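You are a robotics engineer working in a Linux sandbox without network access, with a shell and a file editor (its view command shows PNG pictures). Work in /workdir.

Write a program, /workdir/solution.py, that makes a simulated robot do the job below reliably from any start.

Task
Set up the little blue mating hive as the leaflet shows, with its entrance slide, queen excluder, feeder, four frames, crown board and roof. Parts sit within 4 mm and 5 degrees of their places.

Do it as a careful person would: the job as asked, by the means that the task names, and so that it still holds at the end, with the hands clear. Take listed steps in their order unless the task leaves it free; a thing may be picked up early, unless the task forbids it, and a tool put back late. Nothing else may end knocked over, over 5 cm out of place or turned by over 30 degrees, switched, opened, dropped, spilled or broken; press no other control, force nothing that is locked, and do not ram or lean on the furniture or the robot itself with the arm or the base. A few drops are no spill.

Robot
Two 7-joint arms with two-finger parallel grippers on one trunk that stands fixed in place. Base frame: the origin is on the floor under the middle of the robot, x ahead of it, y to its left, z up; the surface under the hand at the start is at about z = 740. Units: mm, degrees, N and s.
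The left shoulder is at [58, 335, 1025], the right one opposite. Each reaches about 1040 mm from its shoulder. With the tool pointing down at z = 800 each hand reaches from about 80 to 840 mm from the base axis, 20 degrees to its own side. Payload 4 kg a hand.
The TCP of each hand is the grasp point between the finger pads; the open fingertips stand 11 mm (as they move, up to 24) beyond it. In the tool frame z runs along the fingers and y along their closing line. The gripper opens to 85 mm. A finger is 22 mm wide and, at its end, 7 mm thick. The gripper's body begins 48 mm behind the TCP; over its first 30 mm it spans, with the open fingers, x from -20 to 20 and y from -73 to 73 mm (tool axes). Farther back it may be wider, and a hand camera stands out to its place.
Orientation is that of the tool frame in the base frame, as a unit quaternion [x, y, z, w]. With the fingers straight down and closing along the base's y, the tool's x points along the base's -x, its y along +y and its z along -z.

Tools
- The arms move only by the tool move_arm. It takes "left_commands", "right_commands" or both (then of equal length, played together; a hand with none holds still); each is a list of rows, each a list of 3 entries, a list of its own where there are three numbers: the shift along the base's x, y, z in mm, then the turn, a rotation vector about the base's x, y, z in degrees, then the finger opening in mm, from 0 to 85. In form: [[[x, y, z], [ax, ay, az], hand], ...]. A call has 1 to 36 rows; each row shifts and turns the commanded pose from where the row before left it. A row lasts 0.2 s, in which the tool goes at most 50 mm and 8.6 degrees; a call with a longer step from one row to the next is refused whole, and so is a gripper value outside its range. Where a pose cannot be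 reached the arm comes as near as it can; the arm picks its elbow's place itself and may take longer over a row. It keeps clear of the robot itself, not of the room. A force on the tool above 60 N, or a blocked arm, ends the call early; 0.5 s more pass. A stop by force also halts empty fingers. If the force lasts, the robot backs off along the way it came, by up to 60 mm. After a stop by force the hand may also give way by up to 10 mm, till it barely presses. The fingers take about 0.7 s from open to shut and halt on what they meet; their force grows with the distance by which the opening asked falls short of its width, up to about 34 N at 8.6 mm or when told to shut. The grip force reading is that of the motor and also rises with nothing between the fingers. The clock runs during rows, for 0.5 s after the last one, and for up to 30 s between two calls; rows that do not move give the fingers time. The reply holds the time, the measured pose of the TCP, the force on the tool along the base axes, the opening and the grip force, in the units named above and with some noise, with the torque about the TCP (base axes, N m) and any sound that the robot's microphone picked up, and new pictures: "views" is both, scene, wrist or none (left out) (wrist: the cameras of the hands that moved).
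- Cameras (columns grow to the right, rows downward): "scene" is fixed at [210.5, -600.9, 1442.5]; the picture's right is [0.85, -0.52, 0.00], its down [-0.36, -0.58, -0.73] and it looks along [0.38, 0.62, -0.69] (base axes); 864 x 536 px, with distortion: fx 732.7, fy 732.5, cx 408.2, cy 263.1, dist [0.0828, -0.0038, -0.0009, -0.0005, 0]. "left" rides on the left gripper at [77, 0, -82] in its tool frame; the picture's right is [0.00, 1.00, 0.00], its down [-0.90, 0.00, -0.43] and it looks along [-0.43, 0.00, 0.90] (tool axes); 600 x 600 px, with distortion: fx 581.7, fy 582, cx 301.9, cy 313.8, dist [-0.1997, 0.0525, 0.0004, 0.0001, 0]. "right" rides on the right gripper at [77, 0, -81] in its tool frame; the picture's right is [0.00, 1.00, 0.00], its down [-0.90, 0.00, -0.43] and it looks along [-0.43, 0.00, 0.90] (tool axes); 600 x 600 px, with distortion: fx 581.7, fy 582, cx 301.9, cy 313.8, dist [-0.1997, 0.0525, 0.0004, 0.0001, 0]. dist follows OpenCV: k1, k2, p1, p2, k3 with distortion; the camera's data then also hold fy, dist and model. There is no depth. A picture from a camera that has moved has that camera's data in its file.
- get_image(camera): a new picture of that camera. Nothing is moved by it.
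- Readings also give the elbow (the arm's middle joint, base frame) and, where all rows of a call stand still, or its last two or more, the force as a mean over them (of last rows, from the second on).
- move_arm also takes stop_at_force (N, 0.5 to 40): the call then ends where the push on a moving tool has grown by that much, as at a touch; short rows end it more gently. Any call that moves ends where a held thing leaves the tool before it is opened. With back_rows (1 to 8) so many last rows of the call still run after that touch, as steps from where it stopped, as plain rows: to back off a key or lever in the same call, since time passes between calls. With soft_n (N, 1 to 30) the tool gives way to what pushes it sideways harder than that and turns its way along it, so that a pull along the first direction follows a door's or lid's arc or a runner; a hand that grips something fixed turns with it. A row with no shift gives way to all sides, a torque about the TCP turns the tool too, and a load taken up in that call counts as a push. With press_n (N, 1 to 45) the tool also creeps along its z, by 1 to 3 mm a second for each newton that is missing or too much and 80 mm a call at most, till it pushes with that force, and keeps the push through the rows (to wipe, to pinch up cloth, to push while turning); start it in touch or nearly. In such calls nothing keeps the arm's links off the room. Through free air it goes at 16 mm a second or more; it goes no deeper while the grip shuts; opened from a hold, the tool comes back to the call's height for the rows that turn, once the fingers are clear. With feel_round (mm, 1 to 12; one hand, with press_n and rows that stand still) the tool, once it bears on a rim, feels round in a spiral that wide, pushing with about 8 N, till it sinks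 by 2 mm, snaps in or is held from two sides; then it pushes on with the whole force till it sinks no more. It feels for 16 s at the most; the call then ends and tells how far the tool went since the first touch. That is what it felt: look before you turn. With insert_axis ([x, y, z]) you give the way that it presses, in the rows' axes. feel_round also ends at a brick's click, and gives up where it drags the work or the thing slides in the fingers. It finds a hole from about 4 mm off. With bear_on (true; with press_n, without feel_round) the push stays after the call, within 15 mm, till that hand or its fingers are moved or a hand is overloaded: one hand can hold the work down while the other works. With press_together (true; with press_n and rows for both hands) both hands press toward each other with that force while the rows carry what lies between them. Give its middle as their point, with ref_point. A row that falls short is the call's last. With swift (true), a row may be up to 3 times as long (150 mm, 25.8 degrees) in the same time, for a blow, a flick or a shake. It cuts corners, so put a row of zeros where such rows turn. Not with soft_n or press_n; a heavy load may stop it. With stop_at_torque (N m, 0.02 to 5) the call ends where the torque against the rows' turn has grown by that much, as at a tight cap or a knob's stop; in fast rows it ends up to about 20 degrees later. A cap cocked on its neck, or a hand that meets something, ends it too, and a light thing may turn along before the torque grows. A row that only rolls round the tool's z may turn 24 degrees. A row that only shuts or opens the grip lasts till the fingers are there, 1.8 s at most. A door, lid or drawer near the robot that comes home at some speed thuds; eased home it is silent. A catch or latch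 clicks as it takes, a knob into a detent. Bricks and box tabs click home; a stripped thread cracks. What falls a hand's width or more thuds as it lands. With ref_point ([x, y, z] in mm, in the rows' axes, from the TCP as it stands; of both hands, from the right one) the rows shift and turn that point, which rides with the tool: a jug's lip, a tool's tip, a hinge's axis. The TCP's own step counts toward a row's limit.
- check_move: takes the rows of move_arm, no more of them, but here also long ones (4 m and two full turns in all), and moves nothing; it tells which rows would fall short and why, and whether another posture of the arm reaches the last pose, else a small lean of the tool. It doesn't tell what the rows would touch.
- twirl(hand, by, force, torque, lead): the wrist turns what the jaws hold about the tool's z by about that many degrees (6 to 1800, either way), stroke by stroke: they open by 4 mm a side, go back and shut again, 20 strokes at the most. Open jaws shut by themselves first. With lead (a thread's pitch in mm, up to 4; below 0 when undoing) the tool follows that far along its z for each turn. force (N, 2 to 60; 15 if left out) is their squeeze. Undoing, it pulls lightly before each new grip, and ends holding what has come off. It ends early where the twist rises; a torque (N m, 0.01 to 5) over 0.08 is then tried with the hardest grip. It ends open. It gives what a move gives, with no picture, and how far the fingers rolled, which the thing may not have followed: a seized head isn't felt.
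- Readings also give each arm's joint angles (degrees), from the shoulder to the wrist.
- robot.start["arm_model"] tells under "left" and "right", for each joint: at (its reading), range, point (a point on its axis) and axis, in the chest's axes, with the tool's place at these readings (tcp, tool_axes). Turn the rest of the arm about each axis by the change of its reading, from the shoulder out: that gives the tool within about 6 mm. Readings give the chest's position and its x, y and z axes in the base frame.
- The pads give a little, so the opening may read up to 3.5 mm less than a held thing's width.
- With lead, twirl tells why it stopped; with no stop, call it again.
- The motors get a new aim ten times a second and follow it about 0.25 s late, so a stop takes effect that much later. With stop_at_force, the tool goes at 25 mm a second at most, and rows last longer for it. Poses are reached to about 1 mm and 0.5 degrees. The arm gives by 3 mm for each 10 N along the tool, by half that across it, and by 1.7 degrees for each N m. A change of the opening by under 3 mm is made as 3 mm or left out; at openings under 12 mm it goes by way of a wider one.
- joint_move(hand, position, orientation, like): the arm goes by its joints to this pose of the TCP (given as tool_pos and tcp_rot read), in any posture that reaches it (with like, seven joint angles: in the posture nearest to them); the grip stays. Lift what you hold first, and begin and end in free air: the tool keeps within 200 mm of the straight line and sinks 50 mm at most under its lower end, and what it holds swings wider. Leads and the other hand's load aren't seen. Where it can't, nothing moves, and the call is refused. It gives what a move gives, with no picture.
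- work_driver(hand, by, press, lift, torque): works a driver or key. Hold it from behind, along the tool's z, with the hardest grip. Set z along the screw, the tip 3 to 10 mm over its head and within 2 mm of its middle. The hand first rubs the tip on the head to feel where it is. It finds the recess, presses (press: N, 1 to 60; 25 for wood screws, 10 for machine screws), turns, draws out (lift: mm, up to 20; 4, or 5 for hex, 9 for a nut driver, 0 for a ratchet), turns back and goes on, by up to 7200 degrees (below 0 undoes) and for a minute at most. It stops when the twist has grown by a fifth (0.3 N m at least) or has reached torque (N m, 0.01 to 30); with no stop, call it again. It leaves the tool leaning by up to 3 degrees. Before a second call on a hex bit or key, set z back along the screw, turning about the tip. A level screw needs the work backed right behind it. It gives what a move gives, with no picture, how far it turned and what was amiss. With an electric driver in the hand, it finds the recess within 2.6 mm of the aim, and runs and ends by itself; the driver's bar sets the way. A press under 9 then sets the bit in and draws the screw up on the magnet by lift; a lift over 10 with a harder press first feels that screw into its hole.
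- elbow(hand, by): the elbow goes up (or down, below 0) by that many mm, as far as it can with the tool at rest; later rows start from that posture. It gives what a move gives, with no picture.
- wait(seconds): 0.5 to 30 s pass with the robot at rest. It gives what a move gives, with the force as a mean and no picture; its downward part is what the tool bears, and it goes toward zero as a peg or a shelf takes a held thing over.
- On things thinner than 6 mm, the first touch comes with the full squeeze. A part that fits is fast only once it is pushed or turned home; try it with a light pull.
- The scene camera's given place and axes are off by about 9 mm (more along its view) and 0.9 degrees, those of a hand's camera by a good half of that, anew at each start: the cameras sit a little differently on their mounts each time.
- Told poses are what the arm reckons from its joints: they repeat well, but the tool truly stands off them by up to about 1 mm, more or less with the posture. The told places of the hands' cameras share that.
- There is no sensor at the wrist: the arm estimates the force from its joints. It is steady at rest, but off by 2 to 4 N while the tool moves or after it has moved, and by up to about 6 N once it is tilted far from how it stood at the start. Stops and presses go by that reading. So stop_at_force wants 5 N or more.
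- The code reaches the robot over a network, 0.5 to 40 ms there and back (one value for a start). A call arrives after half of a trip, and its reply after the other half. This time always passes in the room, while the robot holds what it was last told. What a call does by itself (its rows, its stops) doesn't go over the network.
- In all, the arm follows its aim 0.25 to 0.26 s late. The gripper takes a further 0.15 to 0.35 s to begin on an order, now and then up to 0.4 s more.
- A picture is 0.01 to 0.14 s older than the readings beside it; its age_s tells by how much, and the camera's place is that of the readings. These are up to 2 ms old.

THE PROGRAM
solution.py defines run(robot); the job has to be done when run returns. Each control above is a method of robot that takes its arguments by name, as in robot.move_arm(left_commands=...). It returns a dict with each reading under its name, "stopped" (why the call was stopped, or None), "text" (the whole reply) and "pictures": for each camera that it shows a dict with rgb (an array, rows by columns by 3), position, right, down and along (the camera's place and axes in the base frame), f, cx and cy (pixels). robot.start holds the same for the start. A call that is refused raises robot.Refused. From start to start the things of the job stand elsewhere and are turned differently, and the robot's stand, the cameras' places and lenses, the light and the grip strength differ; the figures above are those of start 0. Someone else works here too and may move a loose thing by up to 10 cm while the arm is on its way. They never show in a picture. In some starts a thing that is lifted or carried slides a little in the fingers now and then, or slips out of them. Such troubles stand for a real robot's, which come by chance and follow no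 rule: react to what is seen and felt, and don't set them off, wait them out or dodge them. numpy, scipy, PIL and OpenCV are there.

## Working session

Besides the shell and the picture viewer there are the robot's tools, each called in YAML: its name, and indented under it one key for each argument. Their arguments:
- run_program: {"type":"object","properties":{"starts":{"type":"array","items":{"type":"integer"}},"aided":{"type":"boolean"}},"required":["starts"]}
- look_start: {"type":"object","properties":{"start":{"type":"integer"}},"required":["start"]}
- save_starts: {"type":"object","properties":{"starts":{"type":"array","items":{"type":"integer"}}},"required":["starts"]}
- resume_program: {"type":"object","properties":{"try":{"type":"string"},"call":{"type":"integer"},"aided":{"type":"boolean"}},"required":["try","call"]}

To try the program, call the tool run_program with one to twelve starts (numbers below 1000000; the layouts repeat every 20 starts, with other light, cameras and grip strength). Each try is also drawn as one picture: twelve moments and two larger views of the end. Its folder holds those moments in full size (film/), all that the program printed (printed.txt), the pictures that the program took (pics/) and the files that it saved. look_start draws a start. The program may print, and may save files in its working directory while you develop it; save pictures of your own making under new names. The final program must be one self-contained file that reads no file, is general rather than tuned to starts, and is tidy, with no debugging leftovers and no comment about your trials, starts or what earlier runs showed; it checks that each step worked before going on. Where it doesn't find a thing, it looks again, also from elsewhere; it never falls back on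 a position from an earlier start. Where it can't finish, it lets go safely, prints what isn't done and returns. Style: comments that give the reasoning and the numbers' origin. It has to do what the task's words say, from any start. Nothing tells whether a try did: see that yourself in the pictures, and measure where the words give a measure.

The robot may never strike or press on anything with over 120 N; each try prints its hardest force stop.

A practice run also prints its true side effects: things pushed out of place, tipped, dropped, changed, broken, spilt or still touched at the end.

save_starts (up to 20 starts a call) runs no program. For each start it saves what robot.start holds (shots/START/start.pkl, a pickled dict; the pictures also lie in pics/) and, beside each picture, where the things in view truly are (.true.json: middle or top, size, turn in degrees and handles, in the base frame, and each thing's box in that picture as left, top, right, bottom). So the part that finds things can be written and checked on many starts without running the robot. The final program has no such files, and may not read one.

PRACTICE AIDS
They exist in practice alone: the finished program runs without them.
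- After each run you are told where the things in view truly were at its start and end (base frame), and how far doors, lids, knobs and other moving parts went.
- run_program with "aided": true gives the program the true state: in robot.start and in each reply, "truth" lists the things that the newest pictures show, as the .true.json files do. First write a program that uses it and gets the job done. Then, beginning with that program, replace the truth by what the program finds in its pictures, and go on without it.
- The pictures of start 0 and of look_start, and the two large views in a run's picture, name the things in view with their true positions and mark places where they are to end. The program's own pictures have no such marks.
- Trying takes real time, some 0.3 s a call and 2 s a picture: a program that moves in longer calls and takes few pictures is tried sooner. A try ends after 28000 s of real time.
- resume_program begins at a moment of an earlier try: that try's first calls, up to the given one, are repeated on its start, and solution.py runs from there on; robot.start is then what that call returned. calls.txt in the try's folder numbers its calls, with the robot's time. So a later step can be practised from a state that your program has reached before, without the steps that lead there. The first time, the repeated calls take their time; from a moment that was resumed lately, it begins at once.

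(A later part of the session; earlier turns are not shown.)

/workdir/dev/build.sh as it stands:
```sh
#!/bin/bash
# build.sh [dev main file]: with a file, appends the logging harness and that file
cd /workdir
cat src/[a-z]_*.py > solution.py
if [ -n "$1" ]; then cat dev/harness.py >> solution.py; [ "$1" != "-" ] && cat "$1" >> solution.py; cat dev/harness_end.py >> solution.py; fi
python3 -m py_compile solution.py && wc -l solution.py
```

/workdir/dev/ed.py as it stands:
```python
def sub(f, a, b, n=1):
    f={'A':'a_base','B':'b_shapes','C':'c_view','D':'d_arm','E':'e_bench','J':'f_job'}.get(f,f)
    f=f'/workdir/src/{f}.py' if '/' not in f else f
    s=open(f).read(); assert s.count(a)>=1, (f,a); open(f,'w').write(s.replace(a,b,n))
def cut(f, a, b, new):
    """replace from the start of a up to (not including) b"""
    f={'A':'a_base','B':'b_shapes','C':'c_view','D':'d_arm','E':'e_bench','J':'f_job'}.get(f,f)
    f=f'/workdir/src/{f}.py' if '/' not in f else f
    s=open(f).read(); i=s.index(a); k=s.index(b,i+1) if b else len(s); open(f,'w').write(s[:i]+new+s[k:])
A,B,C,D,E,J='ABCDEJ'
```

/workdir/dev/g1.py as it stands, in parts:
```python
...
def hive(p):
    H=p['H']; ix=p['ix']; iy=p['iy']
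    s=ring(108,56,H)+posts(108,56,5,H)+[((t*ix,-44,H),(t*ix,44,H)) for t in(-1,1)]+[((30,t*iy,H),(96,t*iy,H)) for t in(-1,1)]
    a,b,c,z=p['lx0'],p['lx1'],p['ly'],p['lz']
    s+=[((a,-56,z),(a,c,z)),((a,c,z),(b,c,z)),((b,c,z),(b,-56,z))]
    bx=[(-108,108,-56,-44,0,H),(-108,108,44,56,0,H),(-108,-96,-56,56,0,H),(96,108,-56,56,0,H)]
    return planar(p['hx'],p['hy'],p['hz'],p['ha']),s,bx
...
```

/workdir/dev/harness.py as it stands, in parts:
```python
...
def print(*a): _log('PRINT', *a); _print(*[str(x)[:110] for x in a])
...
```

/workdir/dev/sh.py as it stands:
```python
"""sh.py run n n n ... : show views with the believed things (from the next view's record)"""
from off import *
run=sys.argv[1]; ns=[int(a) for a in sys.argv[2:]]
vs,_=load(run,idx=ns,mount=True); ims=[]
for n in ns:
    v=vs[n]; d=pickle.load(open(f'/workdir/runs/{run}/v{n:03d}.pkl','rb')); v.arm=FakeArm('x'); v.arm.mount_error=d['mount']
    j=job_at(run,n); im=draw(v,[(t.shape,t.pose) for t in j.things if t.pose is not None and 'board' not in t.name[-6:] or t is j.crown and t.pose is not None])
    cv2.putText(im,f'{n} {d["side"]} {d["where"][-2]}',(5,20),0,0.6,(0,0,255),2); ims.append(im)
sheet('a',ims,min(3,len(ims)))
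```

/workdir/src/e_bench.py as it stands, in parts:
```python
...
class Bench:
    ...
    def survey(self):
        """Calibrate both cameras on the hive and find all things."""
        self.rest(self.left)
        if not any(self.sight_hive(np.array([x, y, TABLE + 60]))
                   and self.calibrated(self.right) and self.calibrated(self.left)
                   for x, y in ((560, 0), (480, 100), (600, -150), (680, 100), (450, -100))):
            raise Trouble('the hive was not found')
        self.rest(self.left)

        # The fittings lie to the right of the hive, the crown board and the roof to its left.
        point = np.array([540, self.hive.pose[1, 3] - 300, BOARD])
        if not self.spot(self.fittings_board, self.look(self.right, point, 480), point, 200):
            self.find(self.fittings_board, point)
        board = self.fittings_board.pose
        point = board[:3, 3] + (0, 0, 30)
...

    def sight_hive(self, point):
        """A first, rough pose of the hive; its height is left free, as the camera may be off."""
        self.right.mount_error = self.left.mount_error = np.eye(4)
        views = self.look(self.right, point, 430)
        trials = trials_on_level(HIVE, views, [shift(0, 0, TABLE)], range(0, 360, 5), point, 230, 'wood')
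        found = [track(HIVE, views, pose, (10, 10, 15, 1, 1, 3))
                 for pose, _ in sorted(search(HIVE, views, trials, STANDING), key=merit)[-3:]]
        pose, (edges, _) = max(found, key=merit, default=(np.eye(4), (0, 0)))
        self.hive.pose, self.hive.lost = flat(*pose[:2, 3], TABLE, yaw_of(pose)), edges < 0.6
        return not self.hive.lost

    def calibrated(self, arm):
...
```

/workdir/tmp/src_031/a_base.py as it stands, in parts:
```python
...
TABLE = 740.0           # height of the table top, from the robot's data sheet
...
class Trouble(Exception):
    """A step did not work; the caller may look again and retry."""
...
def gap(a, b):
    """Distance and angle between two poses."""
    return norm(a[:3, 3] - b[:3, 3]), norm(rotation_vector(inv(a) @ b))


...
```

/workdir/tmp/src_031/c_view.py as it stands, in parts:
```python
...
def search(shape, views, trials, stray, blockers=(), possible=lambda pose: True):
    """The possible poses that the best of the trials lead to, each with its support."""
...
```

```bash
cd /workdir/dev; cat ../runs/033_start42/log.txt | cut -c1-200 | head -80
```

```text
[4 18s] swing_to right True 0.0cpu
[12 36s]     OK  hive (585.5 -49.8 740.1 y-95.4 l0.6) 0.72/0.76 moved [ 22.7 -17.7   0.1] [-0.5  0.3 -0.5] v3 g
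[12 36s] calibrated right [-21.7  -2.5  -2.2] [-0.  -1.1  0.4] 3.3cpu
[19 60s]     OK  hive (558.3 -54.4 740.1 y-93.6 l0.1) 0.95/0.71 moved [  7.2 -26.6   0.1] [ 0.1 -0.1  1.9] v6 g
[19 60s] calibrated left [-1.7  1.4  6.8] [0.2 0.1 0.1] 1.8cpu
[22 70s]     OK  fittings board (491.5 -281.4 739.6 y-91.5 l0.4) 0.95/0.99  v7 survey
[28 85s]     no  frame (553.1 -182.0 746.3 y-91.2 l0.4) 0.54/0.50 moved [ 3.9 -6.1 -1.7] [-0.4  0.1  0.4] v10 survey
[28 85s]     no  frame (558.6 -231.5 748.9 y-91.3 l4.1) 0.49/0.75 moved [3.3 0.8 0.9] [3.9 1.4 0.2] v10 survey
[28 85s]     no  frame (540.4 -283.4 748.2 y-91.3 l1.0) 0.48/0.87 moved [  5.6 -16.    0.2] [ 0.9 -0.5  0.2] v10 survey
[28 85s]     no  frame (549.4 -331.4 749.0 y-91.7 l0.6) 0.50/0.68 moved [ 3.4 -5.8  1. ] [-0.1  0.6 -0.2] v10 survey
[28 85s]     no  queen excluder (548.8 -394.3 747.8 y-91.3 l0.7) 0.60/0.38 moved [ 6.3 -4.7 -0.2] [ 0.7 -0.1  0.2] v10 survey
[28 85s] find feeder
[56 216s] swing_to right True 0.0cpu
[60 221s]     no  feeder (347.9 -219.5 782.8 y52.0 l92.9) 0.82/0.60  v25 spot
[60 221s]     OK  feeder (357.8 -206.7 792.6 y-128.8 l93.2) 0.78/0.70  v25 spot
[66 243s]     no  feeder (362.9 -208.4 793.8 y-128.2 l94.1) 0.26/0.40 moved [-1.3 -2.1  4.9] [-1.  -0.1 -7. ] v28 confirm
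[72 260s]     no  feeder (363.8 -225.9 802.3 y-97.6 l107.0) 0.34/0.34 moved [14.  -5.8 16.4] [ -3.4 -29.2  -2.7] v31 find
[72 260s]     OK  feeder (417.0 -189.6 786.6 y74.3 l91.0) 0.83/0.67 moved [-49.1 -15.2  34.5] [  31.8    3.1 -135.9] v31 spot
[72 260s] PRINT DEV dev stop in find
```

View /workdir/runs/033_start42/film.png

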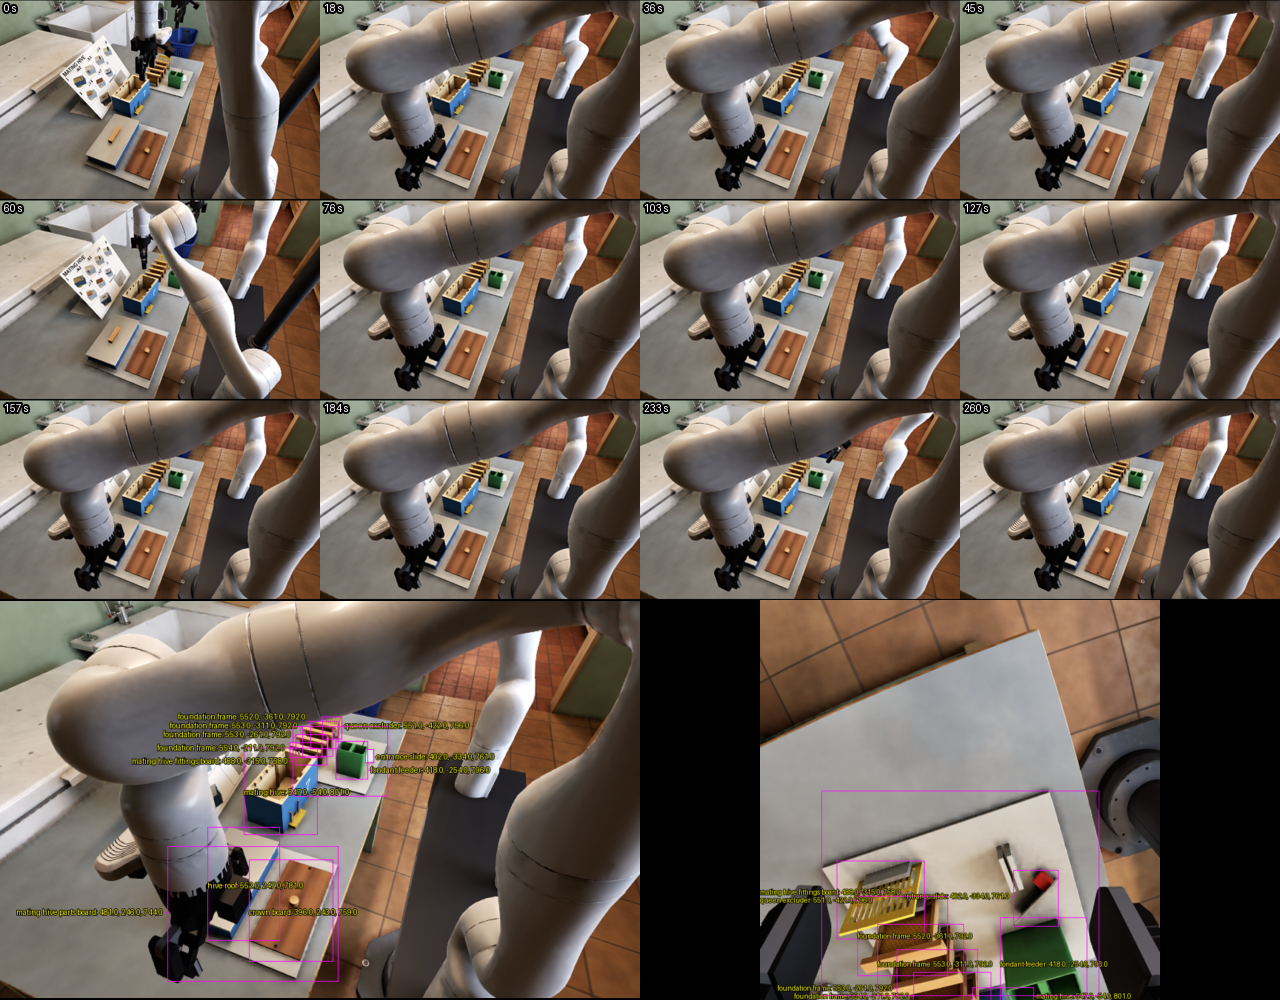

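```bash
cd /workdir/runs; python3 - <<'EOF'
import glob,re
import numpy as np
rows=[]
for f in sorted(glob.glob('0[23]*_start*/log.txt')):
    if int(f[:3])<25: continue
    L=open(f).read().split('\n')
    for i,l in enumerate(L):
        if ' calibrated ' in l:
            m=re.findall(r'\[([^\]]*)\]',l)
            t=np.array(m[1].split(),float); r=np.array(m[2].split(),float)
            s=re.search(r'(\d\.\d\d)/(\d\.\d\d)',L[i-1])
            rows.append((f.split('/')[0],l.split('calibrated ')[1][:5],float(s[1]),t,r))
print(len(rows))
for r in sorted(rows,key=lambda r:r[2])[:12]: print(r)
T=np.array([r[3] for r in rows]);R=np.array([r[4] for r in rows])
print(T.std(0),R.std(0)); 
for r in sorted(rows,key=lambda r:-np.linalg.norm(r[3]/(4,4,6)))[:8]: print(r)
for r in sorted(rows,key=lambda r:-np.linalg.norm(r[4]))[:8]: print(r)
EOF
cd ../dev; python3 sh.py 033_start42 1 2 3
```

```text
147
('030_start73', 'right', 0.57, array([  4. , -21.7, -13.3]), array([ 0.5,  0.6, -0.2]))
('031_start86', 'right', 0.58, array([10.1,  8.3,  7.5]), array([-0.5, -0.2, -0.1]))
('032_start6', 'right', 0.61, array([-16.8, -15. ,   2.5]), array([-0.4, -1.4, -0. ]))
('033_start42', 'right', 0.72, array([-21.7,  -2.5,  -2.2]), array([-0. , -1.1,  0.4]))
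('025_start52', 'left ', 0.92, array([-5.6, -2.8, -3.4]), array([0.4, 0.5, 0.4]))
('026_start16', 'left ', 0.92, array([-0.2,  0.2, -5.8]), array([ 0.1,  0.2, -0. ]))
('033_start112', 'left ', 0.92, array([-5.9, -2.7,  2.6]), array([0.3, 0.2, 0.1]))
('025_start67', 'left ', 0.93, array([ 0.6,  0. , -0.4]), array([ 0. , -0.2, -0.1]))
('032_start16', 'left ', 0.93, array([-0.3,  0.4, -5.9]), array([ 0.2,  0.2, -0. ]))
('025_start54', 'right', 0.94, array([ 9. ,  0.9, -1.1]), array([ 0.3,  0.5, -0. ]))
('025_start59', 'right', 0.94, array([ 3.7,  1.6, -1.7]), array([ 0.4, -0.1, -0.3]))
('025_start63', 'right', 0.94, array([0.8, 1.6, 2.5]), array([-0.5,  0.2,  0. ]))
[3.8304863  3.70769556 6.34402679] [0.31696155 0.32039878 0.16231298]
('030_start73', 'right', 0.57, array([  4. , -21.7, -13.3]), array([ 0.5,  0.6, -0.2]))
('032_start6', 'right', 0.61, array([-16.8, -15. ,   2.5]), array([-0.4, -1.4, -0. ]))
('033_start42', 'right', 0.72, array([-21.7,  -2.5,  -2.2]), array([-0. , -1.1,  0.4]))
('031_start86', 'right', 0.58, array([10.1,  8.3,  7.5]), array([-0.5, -0.2, -0.1]))
('025_start57', 'right', 0.96, array([-5.5,  4.3, 17. ]), array([0.4, 0.5, 0.4]))
('031_start90', 'right', 0.96, array([ -4.7,   3. , -14. ]), array([-0.4,  0. ,  0.1]))
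('030_start90', 'right', 0.97, array([ -4.4,   2.6, -14. ]), array([-0.4,  0. ,  0.1]))
('025_start60', 'left ', 0.95, array([ -0.9,  -1. , -15.4]), array([-0.3,  0.4,  0.2]))
('032_start6', 'right', 0.61, array([-16.8, -15. ,   2.5]), array([-0.4, -1.4, -0. ]))
('033_start42', 'right', 0.72, array([-21.7,  -2.5,  -2.2]), array([-0. , -1.1,  0.4]))
('033_start51', 'right', 0.96, array([-1.6, -0.8, -4. ]), array([0.3, 0.8, 0.4]))
('031_start81', 'right', 0.96, array([0.8, 1.5, 1. ]), array([-0.7, -0.6, -0. ]))
('030_start79', 'left ', 0.97, array([-2.5,  0.3,  2.7]), array([ 0.9, -0.1, -0. ]))
('033_start110', 'left ', 0.97, array([1.4, 2.9, 4.1]), array([-0.8, -0.1, -0.1]))
('025_start70', 'right', 0.97, array([ 0.4,  1.2, -4.9]), array([-0.6,  0.5,  0.2]))
('030_start73', 'right', 0.57, array([  4. , -21.7, -13.3]), array([ 0.5,  0.6, -0.2]))
```

View /workdir/tmp/a.png

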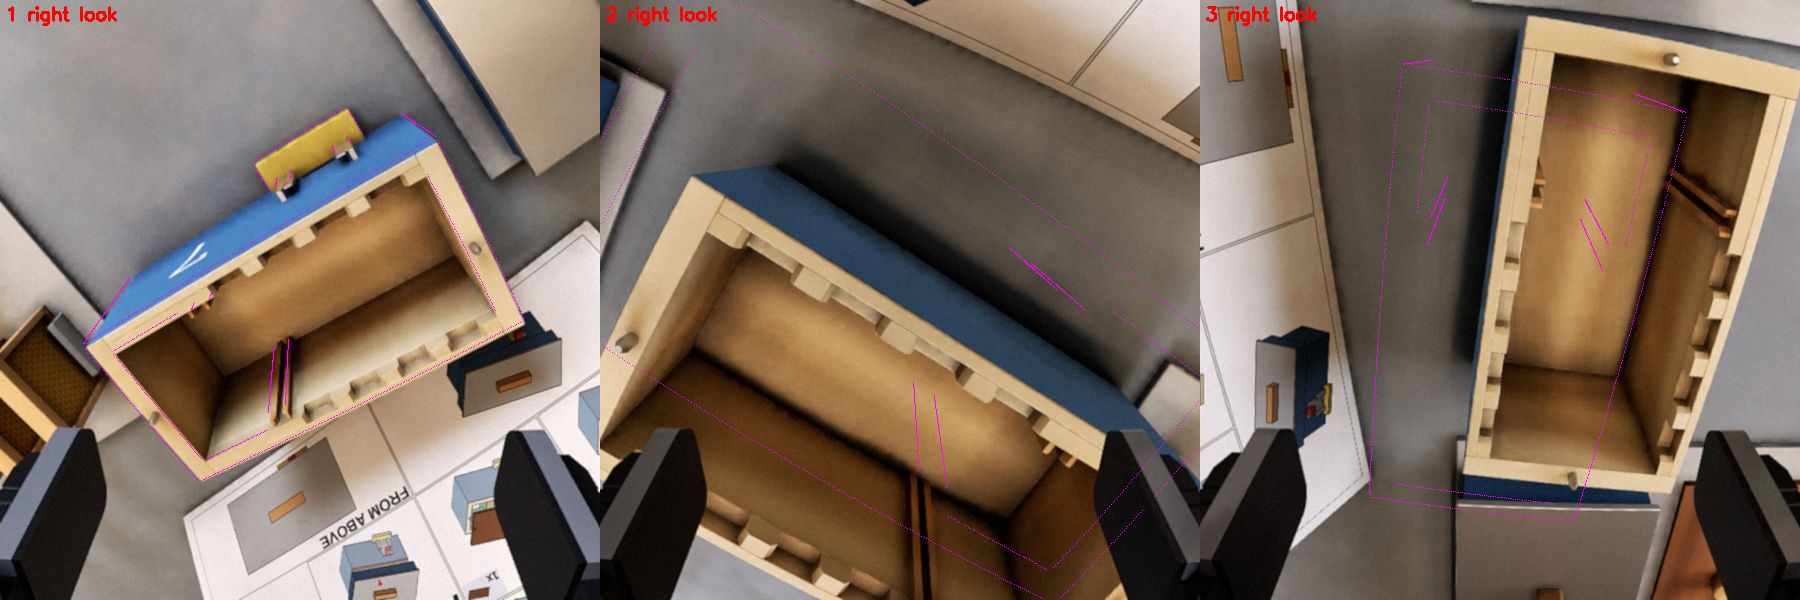

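```bash
cd /workdir/runs; python3 - <<'EOF'
import glob,re
import numpy as np
rows=[]
for f in sorted(glob.glob('0[23]*_start*/log.txt')):
    if int(f[:3])<25: continue
    L=open(f).read().split('\n'); P={}
    for i,l in enumerate(L):
        if ' calibrated ' in l:
            m=re.search(r'hive \((\S+) (\S+) (\S+) y(\S+) ',L[i-1])
            P[l.split('calibrated ')[1][:4]]=np.array(m.groups(),float)
    if len(P)==2:
        d=P['left']-P['righ']; rows.append((round(np.hypot(*d[:2]),1),round(d[3],1),f.split('/')[0]))
for r in sorted(rows)[::-1][:20]: print(r)
EOF
grep -n -i -B12 -A6 "short" 033_start98/log.txt | cut -c1-190 | head -90;  grep -n -i -B12 -A6 "short" 033_start49/log.txt | cut -c1-190 | head -60
```

```text
(np.float64(27.6), np.float64(1.8), '033_start42')
(np.float64(4.4), np.float64(-0.2), '026_start14')
(np.float64(4.3), np.float64(-0.3), '032_start14')
(np.float64(2.3), np.float64(0.5), '033_start95')
(np.float64(2.1), np.float64(0.6), '032_start3')
(np.float64(2.0), np.float64(0.2), '031_start94')
(np.float64(2.0), np.float64(0.0), '030_start75')
(np.float64(1.9), np.float64(0.5), '025_start52')
(np.float64(1.9), np.float64(0.4), '031_start85')
(np.float64(1.7), np.float64(-0.2), '025_start63')
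(np.float64(1.6), np.float64(0.5), '026_start11')
(np.float64(1.6), np.float64(0.1), '025_start70')
(np.float64(1.6), np.float64(0.0), '026_start4')
(np.float64(1.6), np.float64(-0.2), '031_start92')
(np.float64(1.4), np.float64(-0.2), '030_start90')
(np.float64(1.4), np.float64(-0.6), '026_start13')
(np.float64(1.3), np.float64(0.3), '032_start7')
(np.float64(1.3), np.float64(-0.2), '032_start0')
(np.float64(1.2), np.float64(-0.3), '031_start90')
(np.float64(1.1), np.float64(0.6), '025_start67')
48-[134 289s]     OK  hive (533.5 -1.9 740.1 y-89.6 l0.1) 0.93/0.69 moved [0.1 1.  0.1] [ 0.1  0.1 -0. ] v31 see_hive
49-[134 289s]     OK  queen excluder (532.5 -42.4 865.9 y-89.3 l0.3) 0.91/0.90 moved [ 0.7 -0.4  0.5] [-0.1 -0.3  0.2] v31 inhand
50-[143 301s] let_go queen excluder over seat -0.6 F [ 2.4 -0.5  1.7]
51-[148 305s]     OK  hive (533.3 -1.6 740.0 y-89.6 l0.2) 0.97/0.52 moved [-0.3 -0.1  0. ] [ 0.1  0.1 -0. ] v33 see_hive
52-[148 305s]     OK  queen excluder (533.1 -41.9 751.5 y-90.2 l0.2) 0.93/0.64 moved [-0.3 -1.4  0.2] [-0.2 -0.  -0.4] v33 check_seat
53-[148 305s] check_seat queen excluder SEATED=True [(array([ 0.1, -0.6, -0.5]), array([-0. , -0.2, -0.6]))] 0.1cpu
54-[148 305s] choose_grip feeder right grip[34] w10 at [ 0.   0.  93.2] z[0.0, 0.0, -1.0] lean 0 0.1cpu
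55-[151 308s]     OK  feeder (472.9 -207.8 748.7 y-10.6 l0.2) 0.96/0.60 moved [-0.7 -1.2 -0.2] [-0.   0.1 -0.4] v34 last_look
56-[159 316s] shut_on feeder opening 10.0 F[ 0.2  0.5 -0.4] 0.0cpu
57-[165 323s]     OK  hive (533.5 -1.5 740.1 y-89.6 l0.2) 0.98/0.47 moved [-0.1  0.1  0.1] [0.  0.2 0. ] v36 see_hive
58-[165 323s]     OK  feeder (533.2 -72.2 865.3 y-89.8 l0.5) 0.93/0.78 moved [-0.5 -0.6 -0.1] [ 0.   0.6 -0.1] v36 inhand
59-[174 336s] STOP right stopped in row 5 (right hand): the force on the tool changed by as much as was asked; the commanded pose now lies on the row's line, as far along as t [ 0.3 -1.6 -2.
60:[174 336s] PRINT The feeder stopped 5 mm short; lining it up again.
61-[179 341s]     OK  hive (533.7 -1.3 740.0 y-89.5 l0.2) 0.98/0.44 moved [-0.1  0.2  0. ] [0.  0.2 0. ] v38 see_hive
62-[179 341s]     OK  feeder (532.7 -72.7 862.7 y-89.8 l0.4) 0.94/0.76 moved [ 0.3  0.2 -4.4] [-0.  -0.4 -0. ] v38 inhand
63-[188 354s] STOP right stopped in row 5 (right hand): the force on the tool changed by as much as was asked; the commanded pose now lies on the row's line, as far along as t [ 0.7 -0.2 -1.
64:[188 354s] PRINT The feeder stopped 7 mm short; lining it up again.
65-[193 359s]     OK  hive (533.4 -1.4 740.1 y-89.5 l0.2) 0.98/0.41 moved [ 0.1 -0.2  0.1] [ 0.   0.2 -0. ] v40 see_hive
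66-[193 359s]     OK  feeder (533.3 -72.8 858.5 y-89.7 l0.1) 0.93/0.75 moved [-0.2 -0.5 -7. ] [-0.2  0.2 -0. ] v40 inhand
67-[198 364s]     OK  hive (533.4 -1.1 740.2 y-89.5 l0.2) 0.98/0.38 moved [-0.3 -0.1  0.2] [0.  0.2 0. ] v42 see_hive
68-[198 364s]     OK  feeder (533.4 -72.3 865.4 y-89.7 l0.1) 0.94/0.76 moved [-0.3  0.  -0. ] [-0. -0.  0.] v42 inhand
69-[202 372s] let_go feeder over seat 0.1 F [1.3 0.  0.4]
70-[207 376s]     OK  hive (533.5 -1.6 740.0 y-89.6 l0.2) 0.96/0.45 moved [0.4 0.2 0. ] [ 0.   0.2 -0. ] v44 see_hive
93-[322 531s] shut_on frame opening 16.0 F[ 1.6 -0.2 -0.3] 0.0cpu
94-[328 540s]     OK  hive (587.2 -47.2 740.2 y-89.8 l0.2) 0.95/0.24 moved [ 0.  -0.1  0.2] [0.1 0.2 0.1] v63 see_hive
95-[328 540s]     OK  frame (588.0 -64.7 866.2 y-90.3 l0.6) 0.96/0.98 moved [ 0.6 -0.2  0.4] [-0.4 -0.4 -0.3] v63 inhand
96-[346 559s]     OK  hive (587.3 -46.8 740.0 y-89.9 l0.2) 0.96/0.21 moved [-0.4  0.1 -0. ] [ 0.1  0.2 -0.1] v65 see_hive
97-[346 559s]     OK  frame (587.0 -66.5 761.8 y-90.3 l1.4) 0.94/0.80 moved [ 2.3 -0.3  0.8] [ 0.  -1.4 -0.5] v65 check_seat
98-[346 559s] check_seat frame SEATED=True [(array([ 2.7, -0.4,  0.8]), array([ 0. , -1.4, -0.4]))] 0.1cpu
99-[346 559s] choose_grip crown board left grip[10] w22 at [ 0.   0.  31.5] z[0.0, 0.0, -1.0] lean 0 0.0cpu
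100-[349 565s]     OK  crown board (453.3 241.1 748.1 y84.1 l0.2) 0.93/0.98 moved [-0.7 -0.   0. ] [-0.  0. -0.] v66 last_look
101-[357 573s] shut_on crown board opening 21.8 F[-0.2  0.4  2.1] 0.0cpu
102-[363 590s]     OK  hive (588.0 -47.5 740.2 y-89.7 l0.1) 0.98/0.04 moved [0.7 0.6 0.2] [0.1 0.  0.2] v68 see_hive
103-[363 590s]     OK  crown board (587.2 -45.8 875.1 y90.5 l0.3) 0.93/0.96 moved [ 1.3  0.2 -0.5] [-0.4 -0.1  0.5] v68 inhand
104-[372 597s] STOP left stopped in row 5 (left hand): the force on the tool changed by as much as was asked; the commanded pose now lies on the row's line, as far along as th [-0.6  1.4  3.
105:[372 597s] PRINT The crown board stopped 10 mm short; lining it up again.
106-[377 600s]     OK  hive (588.0 -47.4 740.2 y-89.7 l0.1) 0.97/0.04 moved [-0.   0.   0.2] [ 0.1  0.  -0. ] v70 see_hive
107-[377 600s]     OK  crown board (587.7 -47.6 876.3 y90.0 l0.6) 0.92/0.97 moved [ 0.2  0.  -0.1] [ 0.  -0.1 -0. ] v70 inhand
108-[386 608s] let_go crown board over seat -0.4 F [0.7 2.5 3.1]
109-[391 611s]     OK  hive (587.8 -46.9 740.0 y-89.8 l0.1) 0.95/0.00 moved [-0.5 -0.2  0. ] [-0.1 -0.  -0.1] v72 see_hive
110-[391 611s]     OK  crown board (587.8 -47.5 852.0 y90.2 l0.1) 0.97/0.88 moved [-0.3  0.3  0.4] [0.  0.  0.1] v72 check_seat
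111-[391 611s] check_seat crown board SEATED=True [(array([-0.6, -0. ,  0. ]), array([-0.1, -0. , -0.1]))] 0.1cpu
```

```bash
cd /workdir/dev; PYTHONPATH=. python3 - <<'EOF'
from ed import *
cut(E,"        if not any(self.sight_hive(np.array([x, y, TABLE + 60]))","            raise Trouble('the hive was not found')",
"""        spots = (560, 0), (480, 100), (600, -150), (680, 100), (450, -100)
        if not any(self.cameras_agree(np.array([*spot, TABLE + 60]), go) for go, spot in enumerate(spots)):
""")
sub(E,"    def sight_hive(self, point):",'''    def cameras_agree(self, point, leeway):
        """Calibrate both cameras on the hive. It may be moved meanwhile, so the result counts only
        if each camera's pictures fit one pose, and both cameras find the same."""
        if not self.sight_hive(point):
            return False
        poses = []
        for arm in (self.right, self.left):
            if not self.calibrated(arm) or self.hive.edges < 0.88 - 0.04 * leeway:
                return False
            poses.append(self.hive.pose)
        return gap(*poses)[0] < 4 + 2 * leeway

    def sight_hive(self, point):''')
EOF
cd ..; dev/build.sh -; cd dev; python3 ev.py 033 | cut -c1-200 | head -60
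```

```text
2183 solution.py
== 033_start42
   [72 260s] PRINT DEV dev stop in find
== 033_start44
  slid [94 227s]      entrance slide  [ 0.2 -2.6 -4.2] [-3.7  1.2  0.2]
  SLIP [269 439s] S frame dt 3 moved [-10. 124.  72.] 0 ['go', 'travel', '_move'] stopped in row 10 (ri
  slid [439 741s]     roof  [ 0.2 -0.8 -4.2] [-0.4 -0.3  0.2]
   [458 757s] PRINT The hive is set up.
== 033_start49
   [372 597s] PRINT The crown board stopped 10 mm short; lining it up again.
   [418 644s] PRINT The hive is set up.
== 033_start51
  SLIP [108 246s] S entrance slide dt 13 moved [-37. 203. 131.] 0 ['go', 'travel', '_move'] stopped in row 20 (ri
  SLIP [259 566s] P queen excluder dt 2 moved [ 1. -1. 30.] 0 ['fetch', 'take', '_move']
  slid [329 677s]     feeder  [ 1.   0.4 -4.1] [-0.1 -0.2 -0.4]
  SLIP [373 738s] S frame dt 26 moved [-23. 257.  87.] 0 ['set_in', 'feel_to', '_move'] stopped in row 8
  SLIP [373 738s] P frame dt 26 moved [-23. 257.  87.] 0 ['set_in', 'feel_to', '_move'] stopped in row 8
   [558 1023s] PRINT The hive is set up.
== 033_start95
   [379 618s] PRINT The hive is set up.
== 033_start96
   [371 590s] PRINT The hive is set up.
== 033_start97
   [357 542s] PRINT The hive is set up.
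== 033_start98
  slid [77 195s]      entrance slide  [ 0.3  2.2 -5.3] [ 3.8  0.2 -0.3]
   [174 336s] PRINT The feeder stopped 5 mm short; lining it up again.
  slid [179 341s]     feeder  [ 0.3  0.2 -4.4] [-0.  -0.4 -0. ]
   [188 354s] PRINT The feeder stopped 7 mm short; lining it up again.
  slid [193 359s]     feeder  [-0.2 -0.5 -7. ] [-0.2  0.2 -0. ]
  slid [224 407s]     frame  [ 0.1  1.  -4.7] [ 0.4 -0.4 -0.4]
   [405 624s] PRINT The hive is set up.
== 033_start99
   [371 592s] PRINT The hive is set up.
== 033_start100
   [418 736s] PRINT The hive is set up.
== 033_start110
  slid [79 201s]      entrance slide  [-0.9  2.1 -3.2] [ 6.1  0.1 -0.3]
  slid [258 456s]     frame  [ 0.3  1.8 -4.8] [ 0.7 -0.3 -0.7]
  slid [295 499s]     frame  [ 0.6  0.4 -4.8] [ 0.  -0.3 -0.8]
  SLIP [356 589s] S roof dt 2 moved [-2. -5. 90.] 0 ['go', 'travel', '_move'] stopped in row 3 (lef
   [399 667s] PRINT The hive is set up.
== 033_start112
  slid [217 426s]     frame  [-0.7  1.4 -5.7] [2.2 0.1 0.2]
  slid [291 527s]     frame  [ 1.1  1.7 -5. ] [ 0.6 -0.5 -0.4]
   [386 681s] PRINT The hive is set up.
```

run_program:
  starts: [42,101,102,103,104,105,106,107,108,109,111,113]

```text
start 42: the program ran to its end; ended at 593 s after 362 calls; force stops 0; side effects: none; picture: runs/034_start42/film.png
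truly, at the start (base frame, mm): mating hive middle [596.0, -29.0, 801.0], turned -95.0 degrees; entrance slide middle [402.0, -334.0, 761.0], turned -56.0 degrees; queen excluder middle [551.0, -422.0, 796.0], turned -91.0 degrees; fondant feeder middle [418.0, -254.0, 796.0], turned -91.0 degrees; foundation frame middle [554.0, -211.0, 792.0], turned -91.0 degrees; foundation frame middle [553.0, -261.0, 792.0], turned -91.0 degrees; foundation frame middle [553.0, -311.0, 792.0], turned -91.0 degrees; foundation frame middle [552.0, -361.0, 792.0], turned -91.0 degrees; crown board middle [396.0, 243.0, 759.0], turned -88.0 degrees; hive roof middle [553.0, 247.0, 781.0], turned -88.0 degrees; mating hive fittings board middle [488.0, -315.0, 758.0], turned -91.0 degrees; mating hive parts board middle [481.0, 246.0, 744.0], turned -88.0 degrees
truly, at the end (base frame, mm): mating hive middle [515.0, -24.0, 801.0], turned -90.0 degrees; entrance slide middle [457.0, 21.0, 787.0], turned -90.0 degrees; hive roof middle [526.0, -25.0, 871.0], turned -90.0 degrees; mating hive fittings board middle [488.0, -315.0, 758.0], turned -91.0 degrees; mating hive parts board middle [481.0, 246.0, 744.0], turned -88.0 degrees
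The hive is set up.

start 101: the program ran to its end; ended at 627 s after 381 calls; force stops 0; side effects: none; picture: runs/034_start101/film.png
truly, at the start (base frame, mm): mating hive middle [581.0, 148.0, 801.0], turned 98.0 degrees; entrance slide middle [431.0, -289.0, 747.0], turned -79.0 degrees; queen excluder middle [623.0, -286.0, 796.0], turned -88.0 degrees; fondant feeder middle [491.0, -98.0, 796.0], turned -151.0 degrees; foundation frame middle [618.0, -75.0, 792.0], turned -88.0 degrees; foundation frame middle [619.0, -125.0, 792.0], turned -88.0 degrees; foundation frame middle [620.0, -175.0, 792.0], turned -88.0 degrees; foundation frame middle [622.0, -225.0, 792.0], turned -88.0 degrees; crown board middle [456.0, 448.0, 759.0], turned -95.0 degrees; hive roof middle [613.0, 434.0, 781.0], turned -95.0 degrees; mating hive parts board middle [541.0, 441.0, 744.0], turned -95.0 degrees; mating hive fittings board middle [556.0, -182.0, 758.0], turned -88.0 degrees; mating hive leaflet middle [876.0, 215.0, 873.0], turned -92.0 degrees
truly, at the end (base frame, mm): mating hive middle [531.0, 102.0, 801.0], turned -90.0 degrees; entrance slide middle [474.0, 146.0, 787.0], turned -90.0 degrees; hive roof middle [542.0, 100.0, 871.0], turned -90.0 degrees; mating hive parts board middle [541.0, 441.0, 744.0], turned -95.0 degrees; mating hive fittings board middle [556.0, -181.0, 758.0], turned -88.0 degrees
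The hive is set up.

start 102: the program ran to its end; ended at 689 s after 394 calls; force stops 0; side effects: none; picture: runs/034_start102/film.png
truly, at the start (base frame, mm): mating hive middle [596.0, -29.0, 801.0], turned -95.0 degrees; entrance slide middle [402.0, -334.0, 761.0], turned -56.0 degrees; queen excluder middle [551.0, -422.0, 796.0], turned -91.0 degrees; fondant feeder middle [418.0, -254.0, 796.0], turned -91.0 degrees; foundation frame middle [554.0, -211.0, 792.0], turned -91.0 degrees; foundation frame middle [553.0, -261.0, 792.0], turned -91.0 degrees; foundation frame middle [553.0, -311.0, 792.0], turned -91.0 degrees; foundation frame middle [552.0, -361.0, 792.0], turned -91.0 degrees; crown board middle [396.0, 243.0, 759.0], turned -88.0 degrees; hive roof middle [553.0, 247.0, 781.0], turned -88.0 degrees; mating hive parts board middle [481.0, 245.0, 744.0], turned -88.0 degrees; mating hive fittings board middle [488.0, -315.0, 758.0], turned -91.0 degrees
truly, at the end (base frame, mm): mating hive middle [515.0, -22.0, 801.0], turned -90.0 degrees; entrance slide middle [458.0, 24.0, 787.0], turned -90.0 degrees; hive roof middle [527.0, -23.0, 871.0], turned -90.0 degrees; mating hive fittings board middle [488.0, -315.0, 758.0], turned -91.0 degrees; mating hive parts board middle [481.0, 245.0, 744.0], turned -88.0 degrees
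Trying again: the right arm was stopped: stopped in row 8 (right hand): the held thing left the tool; the comm
The hive is set up.

start 103: the program ran to its end; ended at 620 s after 402 calls; force stops 0; side effects: none; picture: runs/034_start103/film.png
truly, at the start (base frame, mm): mating hive middle [526.0, 26.0, 801.0], turned 162.0 degrees; entrance slide middle [446.0, -264.0, 752.0], turned 32.0 degrees; queen excluder middle [546.0, -380.0, 796.0], turned -94.0 degrees; fondant feeder middle [396.0, -172.0, 796.0], turned 73.0 degrees; foundation frame middle [561.0, -169.0, 792.0], turned -94.0 degrees; foundation frame middle [557.0, -219.0, 792.0], turned -94.0 degrees; foundation frame middle [554.0, -269.0, 792.0], turned -94.0 degrees; foundation frame middle [551.0, -319.0, 792.0], turned -94.0 degrees; crown board middle [412.0, 330.0, 759.0], turned -83.0 degrees; hive roof middle [568.0, 348.0, 781.0], turned -83.0 degrees; mating hive fittings board middle [489.0, -269.0, 758.0], turned -94.0 degrees; mating hive parts board middle [496.0, 340.0, 744.0], turned -83.0 degrees
truly, at the end (base frame, mm): mating hive middle [520.0, 16.0, 801.0], turned -90.0 degrees; entrance slide middle [462.0, 62.0, 787.0], turned -90.0 degrees; hive roof middle [531.0, 16.0, 871.0], turned -90.0 degrees; mating hive parts board middle [496.0, 340.0, 744.0], turned -83.0 degrees; mating hive fittings board middle [489.0, -269.0, 758.0], turned -94.0 degrees
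The frame stopped 4 mm short; lining it up again.
The hive is set up.

start 104: the program ran to its end; ended at 664 s after 396 calls; force stops 0; side effects: none; picture: runs/034_start104/film.png
truly, at the start (base frame, mm): mating hive middle [617.0, -17.0, 801.0], turned 172.0 degrees; entrance slide middle [494.0, -433.0, 752.0], turned -92.0 degrees; queen excluder middle [611.0, -403.0, 796.0], turned -88.0 degrees; fondant feeder middle [492.0, -227.0, 796.0], turned 177.0 degrees; foundation frame middle [603.0, -192.0, 792.0], turned -88.0 degrees; foundation frame middle [605.0, -242.0, 792.0], turned -88.0 degrees; foundation frame middle [607.0, -291.0, 792.0], turned -88.0 degrees; foundation frame middle [609.0, -341.0, 792.0], turned -88.0 degrees; crown board middle [460.0, 275.0, 759.0], turned -90.0 degrees; hive roof middle [617.0, 275.0, 781.0], turned -90.0 degrees; mating hive fittings board middle [542.0, -299.0, 758.0], turned -88.0 degrees; mating hive parts board middle [545.0, 275.0, 744.0], turned -90.0 degrees
truly, at the end (base frame, mm): mating hive middle [570.0, 0.0, 801.0], turned -90.0 degrees; entrance slide middle [513.0, 46.0, 787.0], turned -90.0 degrees; hive roof middle [582.0, -2.0, 871.0], turned -90.0 degrees; mating hive fittings board middle [542.0, -299.0, 758.0], turned -88.0 degrees; mating hive parts board middle [545.0, 275.0, 744.0], turned -90.0 degrees
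Trying again: lifting the roof failed: stopped in row 4 (left hand): the held thing left the tool; the command
The hive is set up.

start 105: the program ran to its end; ended at 622 s after 391 calls; force stops 0; side effects: none; picture: runs/034_start105/film.png
truly, at the start (base frame, mm): mating hive middle [456.0, 0.0, 801.0], turned -34.0 degrees; entrance slide middle [420.0, -326.0, 752.0], turned -46.0 degrees; queen excluder middle [510.0, -421.0, 796.0], turned -90.0 degrees; fondant feeder middle [400.0, -186.0, 796.0], turned -34.0 degrees; foundation frame middle [510.0, -210.0, 792.0], turned -90.0 degrees; foundation frame middle [510.0, -260.0, 792.0], turned -90.0 degrees; foundation frame middle [510.0, -310.0, 792.0], turned -90.0 degrees; foundation frame middle [510.0, -360.0, 792.0], turned -90.0 degrees; crown board middle [359.0, 285.0, 759.0], turned -92.0 degrees; hive roof middle [516.0, 280.0, 781.0], turned -92.0 degrees; mating hive fittings board middle [445.0, -315.0, 758.0], turned -90.0 degrees; mating hive parts board middle [444.0, 282.0, 744.0], turned -92.0 degrees; mating hive leaflet middle [784.0, -14.0, 873.0], turned -99.0 degrees
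truly, at the end (base frame, mm): mating hive middle [501.0, -6.0, 801.0], turned -90.0 degrees; entrance slide middle [443.0, 39.0, 787.0], turned -90.0 degrees; hive roof middle [513.0, -7.0, 871.0], turned -90.0 degrees; mating hive fittings board middle [445.0, -315.0, 758.0], turned -90.0 degrees; mating hive parts board middle [444.0, 282.0, 744.0], turned -92.0 degrees
The hive is set up.

start 106: the program ran to its end; ended at 613 s after 383 calls; force stops 0; side effects: none; picture: runs/034_start106/film.png
truly, at the start (base frame, mm): mating hive middle [567.0, -38.0, 801.0], turned -90.0 degrees; entrance slide middle [467.0, -341.0, 752.0], turned -70.0 degrees; queen excluder middle [560.0, -421.0, 796.0], turned -90.0 degrees; fondant feeder middle [454.0, -209.0, 796.0], turned -90.0 degrees; foundation frame middle [560.0, -210.0, 792.0], turned -90.0 degrees; foundation frame middle [560.0, -260.0, 792.0], turned -90.0 degrees; foundation frame middle [560.0, -310.0, 792.0], turned -90.0 degrees; foundation frame middle [560.0, -360.0, 792.0], turned -90.0 degrees; crown board middle [398.0, 254.0, 759.0], turned -84.0 degrees; hive roof middle [555.0, 269.0, 781.0], turned -84.0 degrees; mating hive fittings board middle [495.0, -315.0, 758.0], turned -90.0 degrees; mating hive parts board middle [483.0, 262.0, 744.0], turned -84.0 degrees; mating hive leaflet middle [808.0, -8.0, 873.0], turned -76.0 degrees
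truly, at the end (base frame, mm): mating hive middle [524.0, -15.0, 801.0], turned -90.0 degrees; hive roof middle [534.0, -17.0, 871.0], turned -90.0 degrees; mating hive fittings board middle [495.0, -315.0, 758.0], turned -90.0 degrees; mating hive parts board middle [483.0, 262.0, 744.0], turned -84.0 degrees
The frame stopped 4 mm short; lining it up again.
The hive is set up.

start 107: the program ran to its end; ended at 609 s after 385 calls; force stops 0; side effects: none; picture: runs/034_start107/film.png
truly, at the start (base frame, mm): mating hive middle [513.0, 27.0, 801.0], turned -133.0 degrees; entrance slide middle [440.0, -313.0, 761.0], turned -26.0 degrees; queen excluder middle [609.0, -364.0, 796.0], turned -87.0 degrees; fondant feeder middle [497.0, -219.0, 796.0], turned 13.0 degrees; foundation frame middle [597.0, -155.0, 792.0], turned -87.0 degrees; foundation frame middle [600.0, -205.0, 792.0], turned -87.0 degrees; foundation frame middle [603.0, -255.0, 792.0], turned -87.0 degrees; foundation frame middle [606.0, -305.0, 792.0], turned -87.0 degrees; crown board middle [465.0, 346.0, 759.0], turned -100.0 degrees; hive roof middle [619.0, 318.0, 781.0], turned -100.0 degrees; mating hive fittings board middle [538.0, -264.0, 758.0], turned -87.0 degrees; mating hive parts board middle [548.0, 331.0, 744.0], turned -100.0 degrees
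truly, at the end (base frame, mm): mating hive middle [565.0, 14.0, 801.0], turned -90.0 degrees; entrance slide middle [508.0, 60.0, 787.0], turned -90.0 degrees; hive roof middle [576.0, 12.0, 871.0], turned -90.0 degrees; mating hive parts board middle [548.0, 331.0, 744.0], turned -100.0 degrees; mating hive fittings board middle [538.0, -264.0, 758.0], turned -87.0 degrees
The hive is set up.

start 108: the program ran to its end; ended at 1248 s after 672 calls; force stops 0; side effects: none; picture: runs/034_start108/film.png
truly, at the start (base frame, mm): mating hive middle [666.0, 86.0, 801.0], turned -17.0 degrees; entrance slide middle [487.0, -305.0, 752.0], turned 94.0 degrees; queen excluder middle [637.0, -303.0, 796.0], turned -95.0 degrees; fondant feeder middle [537.0, -133.0, 796.0], turned 53.0 degrees; foundation frame middle [654.0, -93.0, 792.0], turned -95.0 degrees; foundation frame middle [650.0, -142.0, 792.0], turned -95.0 degrees; foundation frame middle [646.0, -192.0, 792.0], turned -95.0 degrees; foundation frame middle [642.0, -242.0, 792.0], turned -95.0 degrees; crown board middle [498.0, 373.0, 759.0], turned -87.0 degrees; hive roof middle [655.0, 381.0, 781.0], turned -87.0 degrees; mating hive fittings board middle [581.0, -192.0, 758.0], turned -95.0 degrees; mating hive parts board middle [583.0, 377.0, 744.0], turned -87.0 degrees
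truly, at the end (base frame, mm): mating hive middle [569.0, 69.0, 801.0], turned -90.0 degrees; entrance slide middle [511.0, 114.0, 787.0], turned -90.0 degrees; hive roof middle [579.0, 69.0, 871.0], turned -90.0 degrees; mating hive parts board middle [583.0, 377.0, 744.0], turned -87.0 degrees
Trying again: the queen excluder has slipped out
The queen excluder stopped 99 mm short; lining it up again.
The queen excluder stopped 100 mm short; lining it up again.
The queen excluder stopped 102 mm short; lining it up again.
The queen excluder stopped 100 mm short; lining it up again.
Trying again: the queen excluder would not go in
The queen excluder stopped 99 mm short; lining it up again.
The queen excluder stopped 101 mm short; lining it up again.
The queen excluder stopped 101 mm short; lining it up again.
The queen excluder stopped 100 mm short; lining it up again.
Trying again: the queen excluder would not go in
Trying again: the right arm was stopped: stopped in row 25 (right hand): the held thing left the tool; the com
Trying again: the right arm was stopped: stopped in row 4 (right hand): the held thing left the tool; the comm
The feeder stopped 4 mm short; lining it up again.
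The hive is set up.

start 109: the program ran to its end; ended at 671 s after 414 calls; force stops 0; side effects: none; picture: runs/034_start109/film.png
truly, at the start (base frame, mm): mating hive middle [552.0, -106.0, 801.0], turned -159.0 degrees; entrance slide middle [513.0, -395.0, 752.0], turned 67.0 degrees; queen excluder middle [614.0, -477.0, 796.0], turned -89.0 degrees; fondant feeder middle [498.0, -312.0, 796.0], turned 47.0 degrees; foundation frame middle [611.0, -266.0, 792.0], turned -89.0 degrees; foundation frame middle [611.0, -316.0, 792.0], turned -89.0 degrees; foundation frame middle [612.0, -366.0, 792.0], turned -89.0 degrees; foundation frame middle [613.0, -416.0, 792.0], turned -89.0 degrees; crown board middle [453.0, 241.0, 759.0], turned -96.0 degrees; hive roof middle [609.0, 226.0, 781.0], turned -96.0 degrees; mating hive parts board middle [537.0, 233.0, 744.0], turned -96.0 degrees; mating hive fittings board middle [547.0, -372.0, 758.0], turned -89.0 degrees
truly, at the end (base frame, mm): mating hive middle [576.0, -48.0, 801.0], turned -90.0 degrees; entrance slide middle [519.0, -3.0, 787.0], turned -90.0 degrees; hive roof middle [587.0, -50.0, 871.0], turned -90.0 degrees; mating hive fittings board middle [547.0, -372.0, 758.0], turned -89.0 degrees; mating hive parts board middle [537.0, 233.0, 744.0], turned -96.0 degrees
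The frame stopped 3 mm short; lining it up again.
The hive is set up.

start 111: the program ran to its end; ended at 671 s after 404 calls; force stops 0; side effects: none; picture: runs/034_start111/film.png
truly, at the start (base frame, mm): mating hive middle [458.0, 22.0, 801.0], turned -136.0 degrees; entrance slide middle [482.0, -255.0, 752.0], turned -38.0 degrees; queen excluder middle [560.0, -371.0, 796.0], turned -90.0 degrees; fondant feeder middle [422.0, -191.0, 796.0], turned 93.0 degrees; foundation frame middle [560.0, -160.0, 792.0], turned -90.0 degrees; foundation frame middle [560.0, -210.0, 792.0], turned -90.0 degrees; foundation frame middle [560.0, -260.0, 792.0], turned -90.0 degrees; foundation frame middle [560.0, -310.0, 792.0], turned -90.0 degrees; crown board middle [404.0, 320.0, 759.0], turned -87.0 degrees; hive roof middle [560.0, 329.0, 781.0], turned -87.0 degrees; mating hive fittings board middle [495.0, -265.0, 758.0], turned -90.0 degrees; mating hive leaflet middle [827.0, -67.0, 873.0], turned -73.0 degrees
truly, at the end (base frame, mm): mating hive middle [524.0, 22.0, 801.0], turned -90.0 degrees; entrance slide middle [466.0, 67.0, 787.0], turned -90.0 degrees; hive roof middle [536.0, 21.0, 871.0], turned -90.0 degrees; mating hive parts board middle [488.0, 325.0, 744.0], turned -87.0 degrees; mating hive fittings board middle [495.0, -265.0, 758.0], turned -90.0 degrees
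The hive is set up.

start 113: the program ran to its end; ended at 597 s after 371 calls; force stops 0; side effects: none; picture: runs/034_start113/film.png
truly, at the start (base frame, mm): mating hive middle [543.0, 48.0, 801.0], turned -171.0 degrees; entrance slide middle [496.0, -300.0, 752.0], turned -48.0 degrees; queen excluder middle [588.0, -329.0, 796.0], turned -94.0 degrees; fondant feeder middle [500.0, -126.0, 796.0], turned -165.0 degrees; foundation frame middle [603.0, -118.0, 792.0], turned -94.0 degrees; foundation frame middle [599.0, -168.0, 792.0], turned -94.0 degrees; foundation frame middle [596.0, -218.0, 792.0], turned -94.0 degrees; foundation frame middle [592.0, -268.0, 792.0], turned -94.0 degrees; crown board middle [463.0, 366.0, 759.0], turned -88.0 degrees; hive roof middle [682.0, 334.0, 779.0], turned -86.0 degrees; mating hive fittings board middle [530.0, -218.0, 758.0], turned -94.0 degrees; mating hive parts board middle [548.0, 370.0, 744.0], turned -88.0 degrees
truly, at the end (base frame, mm): mating hive middle [558.0, 62.0, 801.0], turned -89.0 degrees; entrance slide middle [500.0, 106.0, 787.0], turned -89.0 degrees; hive roof middle [569.0, 61.0, 871.0], turned -89.0 degrees; mating hive parts board middle [548.0, 370.0, 744.0], turned -88.0 degrees; mating hive fittings board middle [530.0, -218.0, 758.0], turned -94.0 degrees
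The hive is set up.
```

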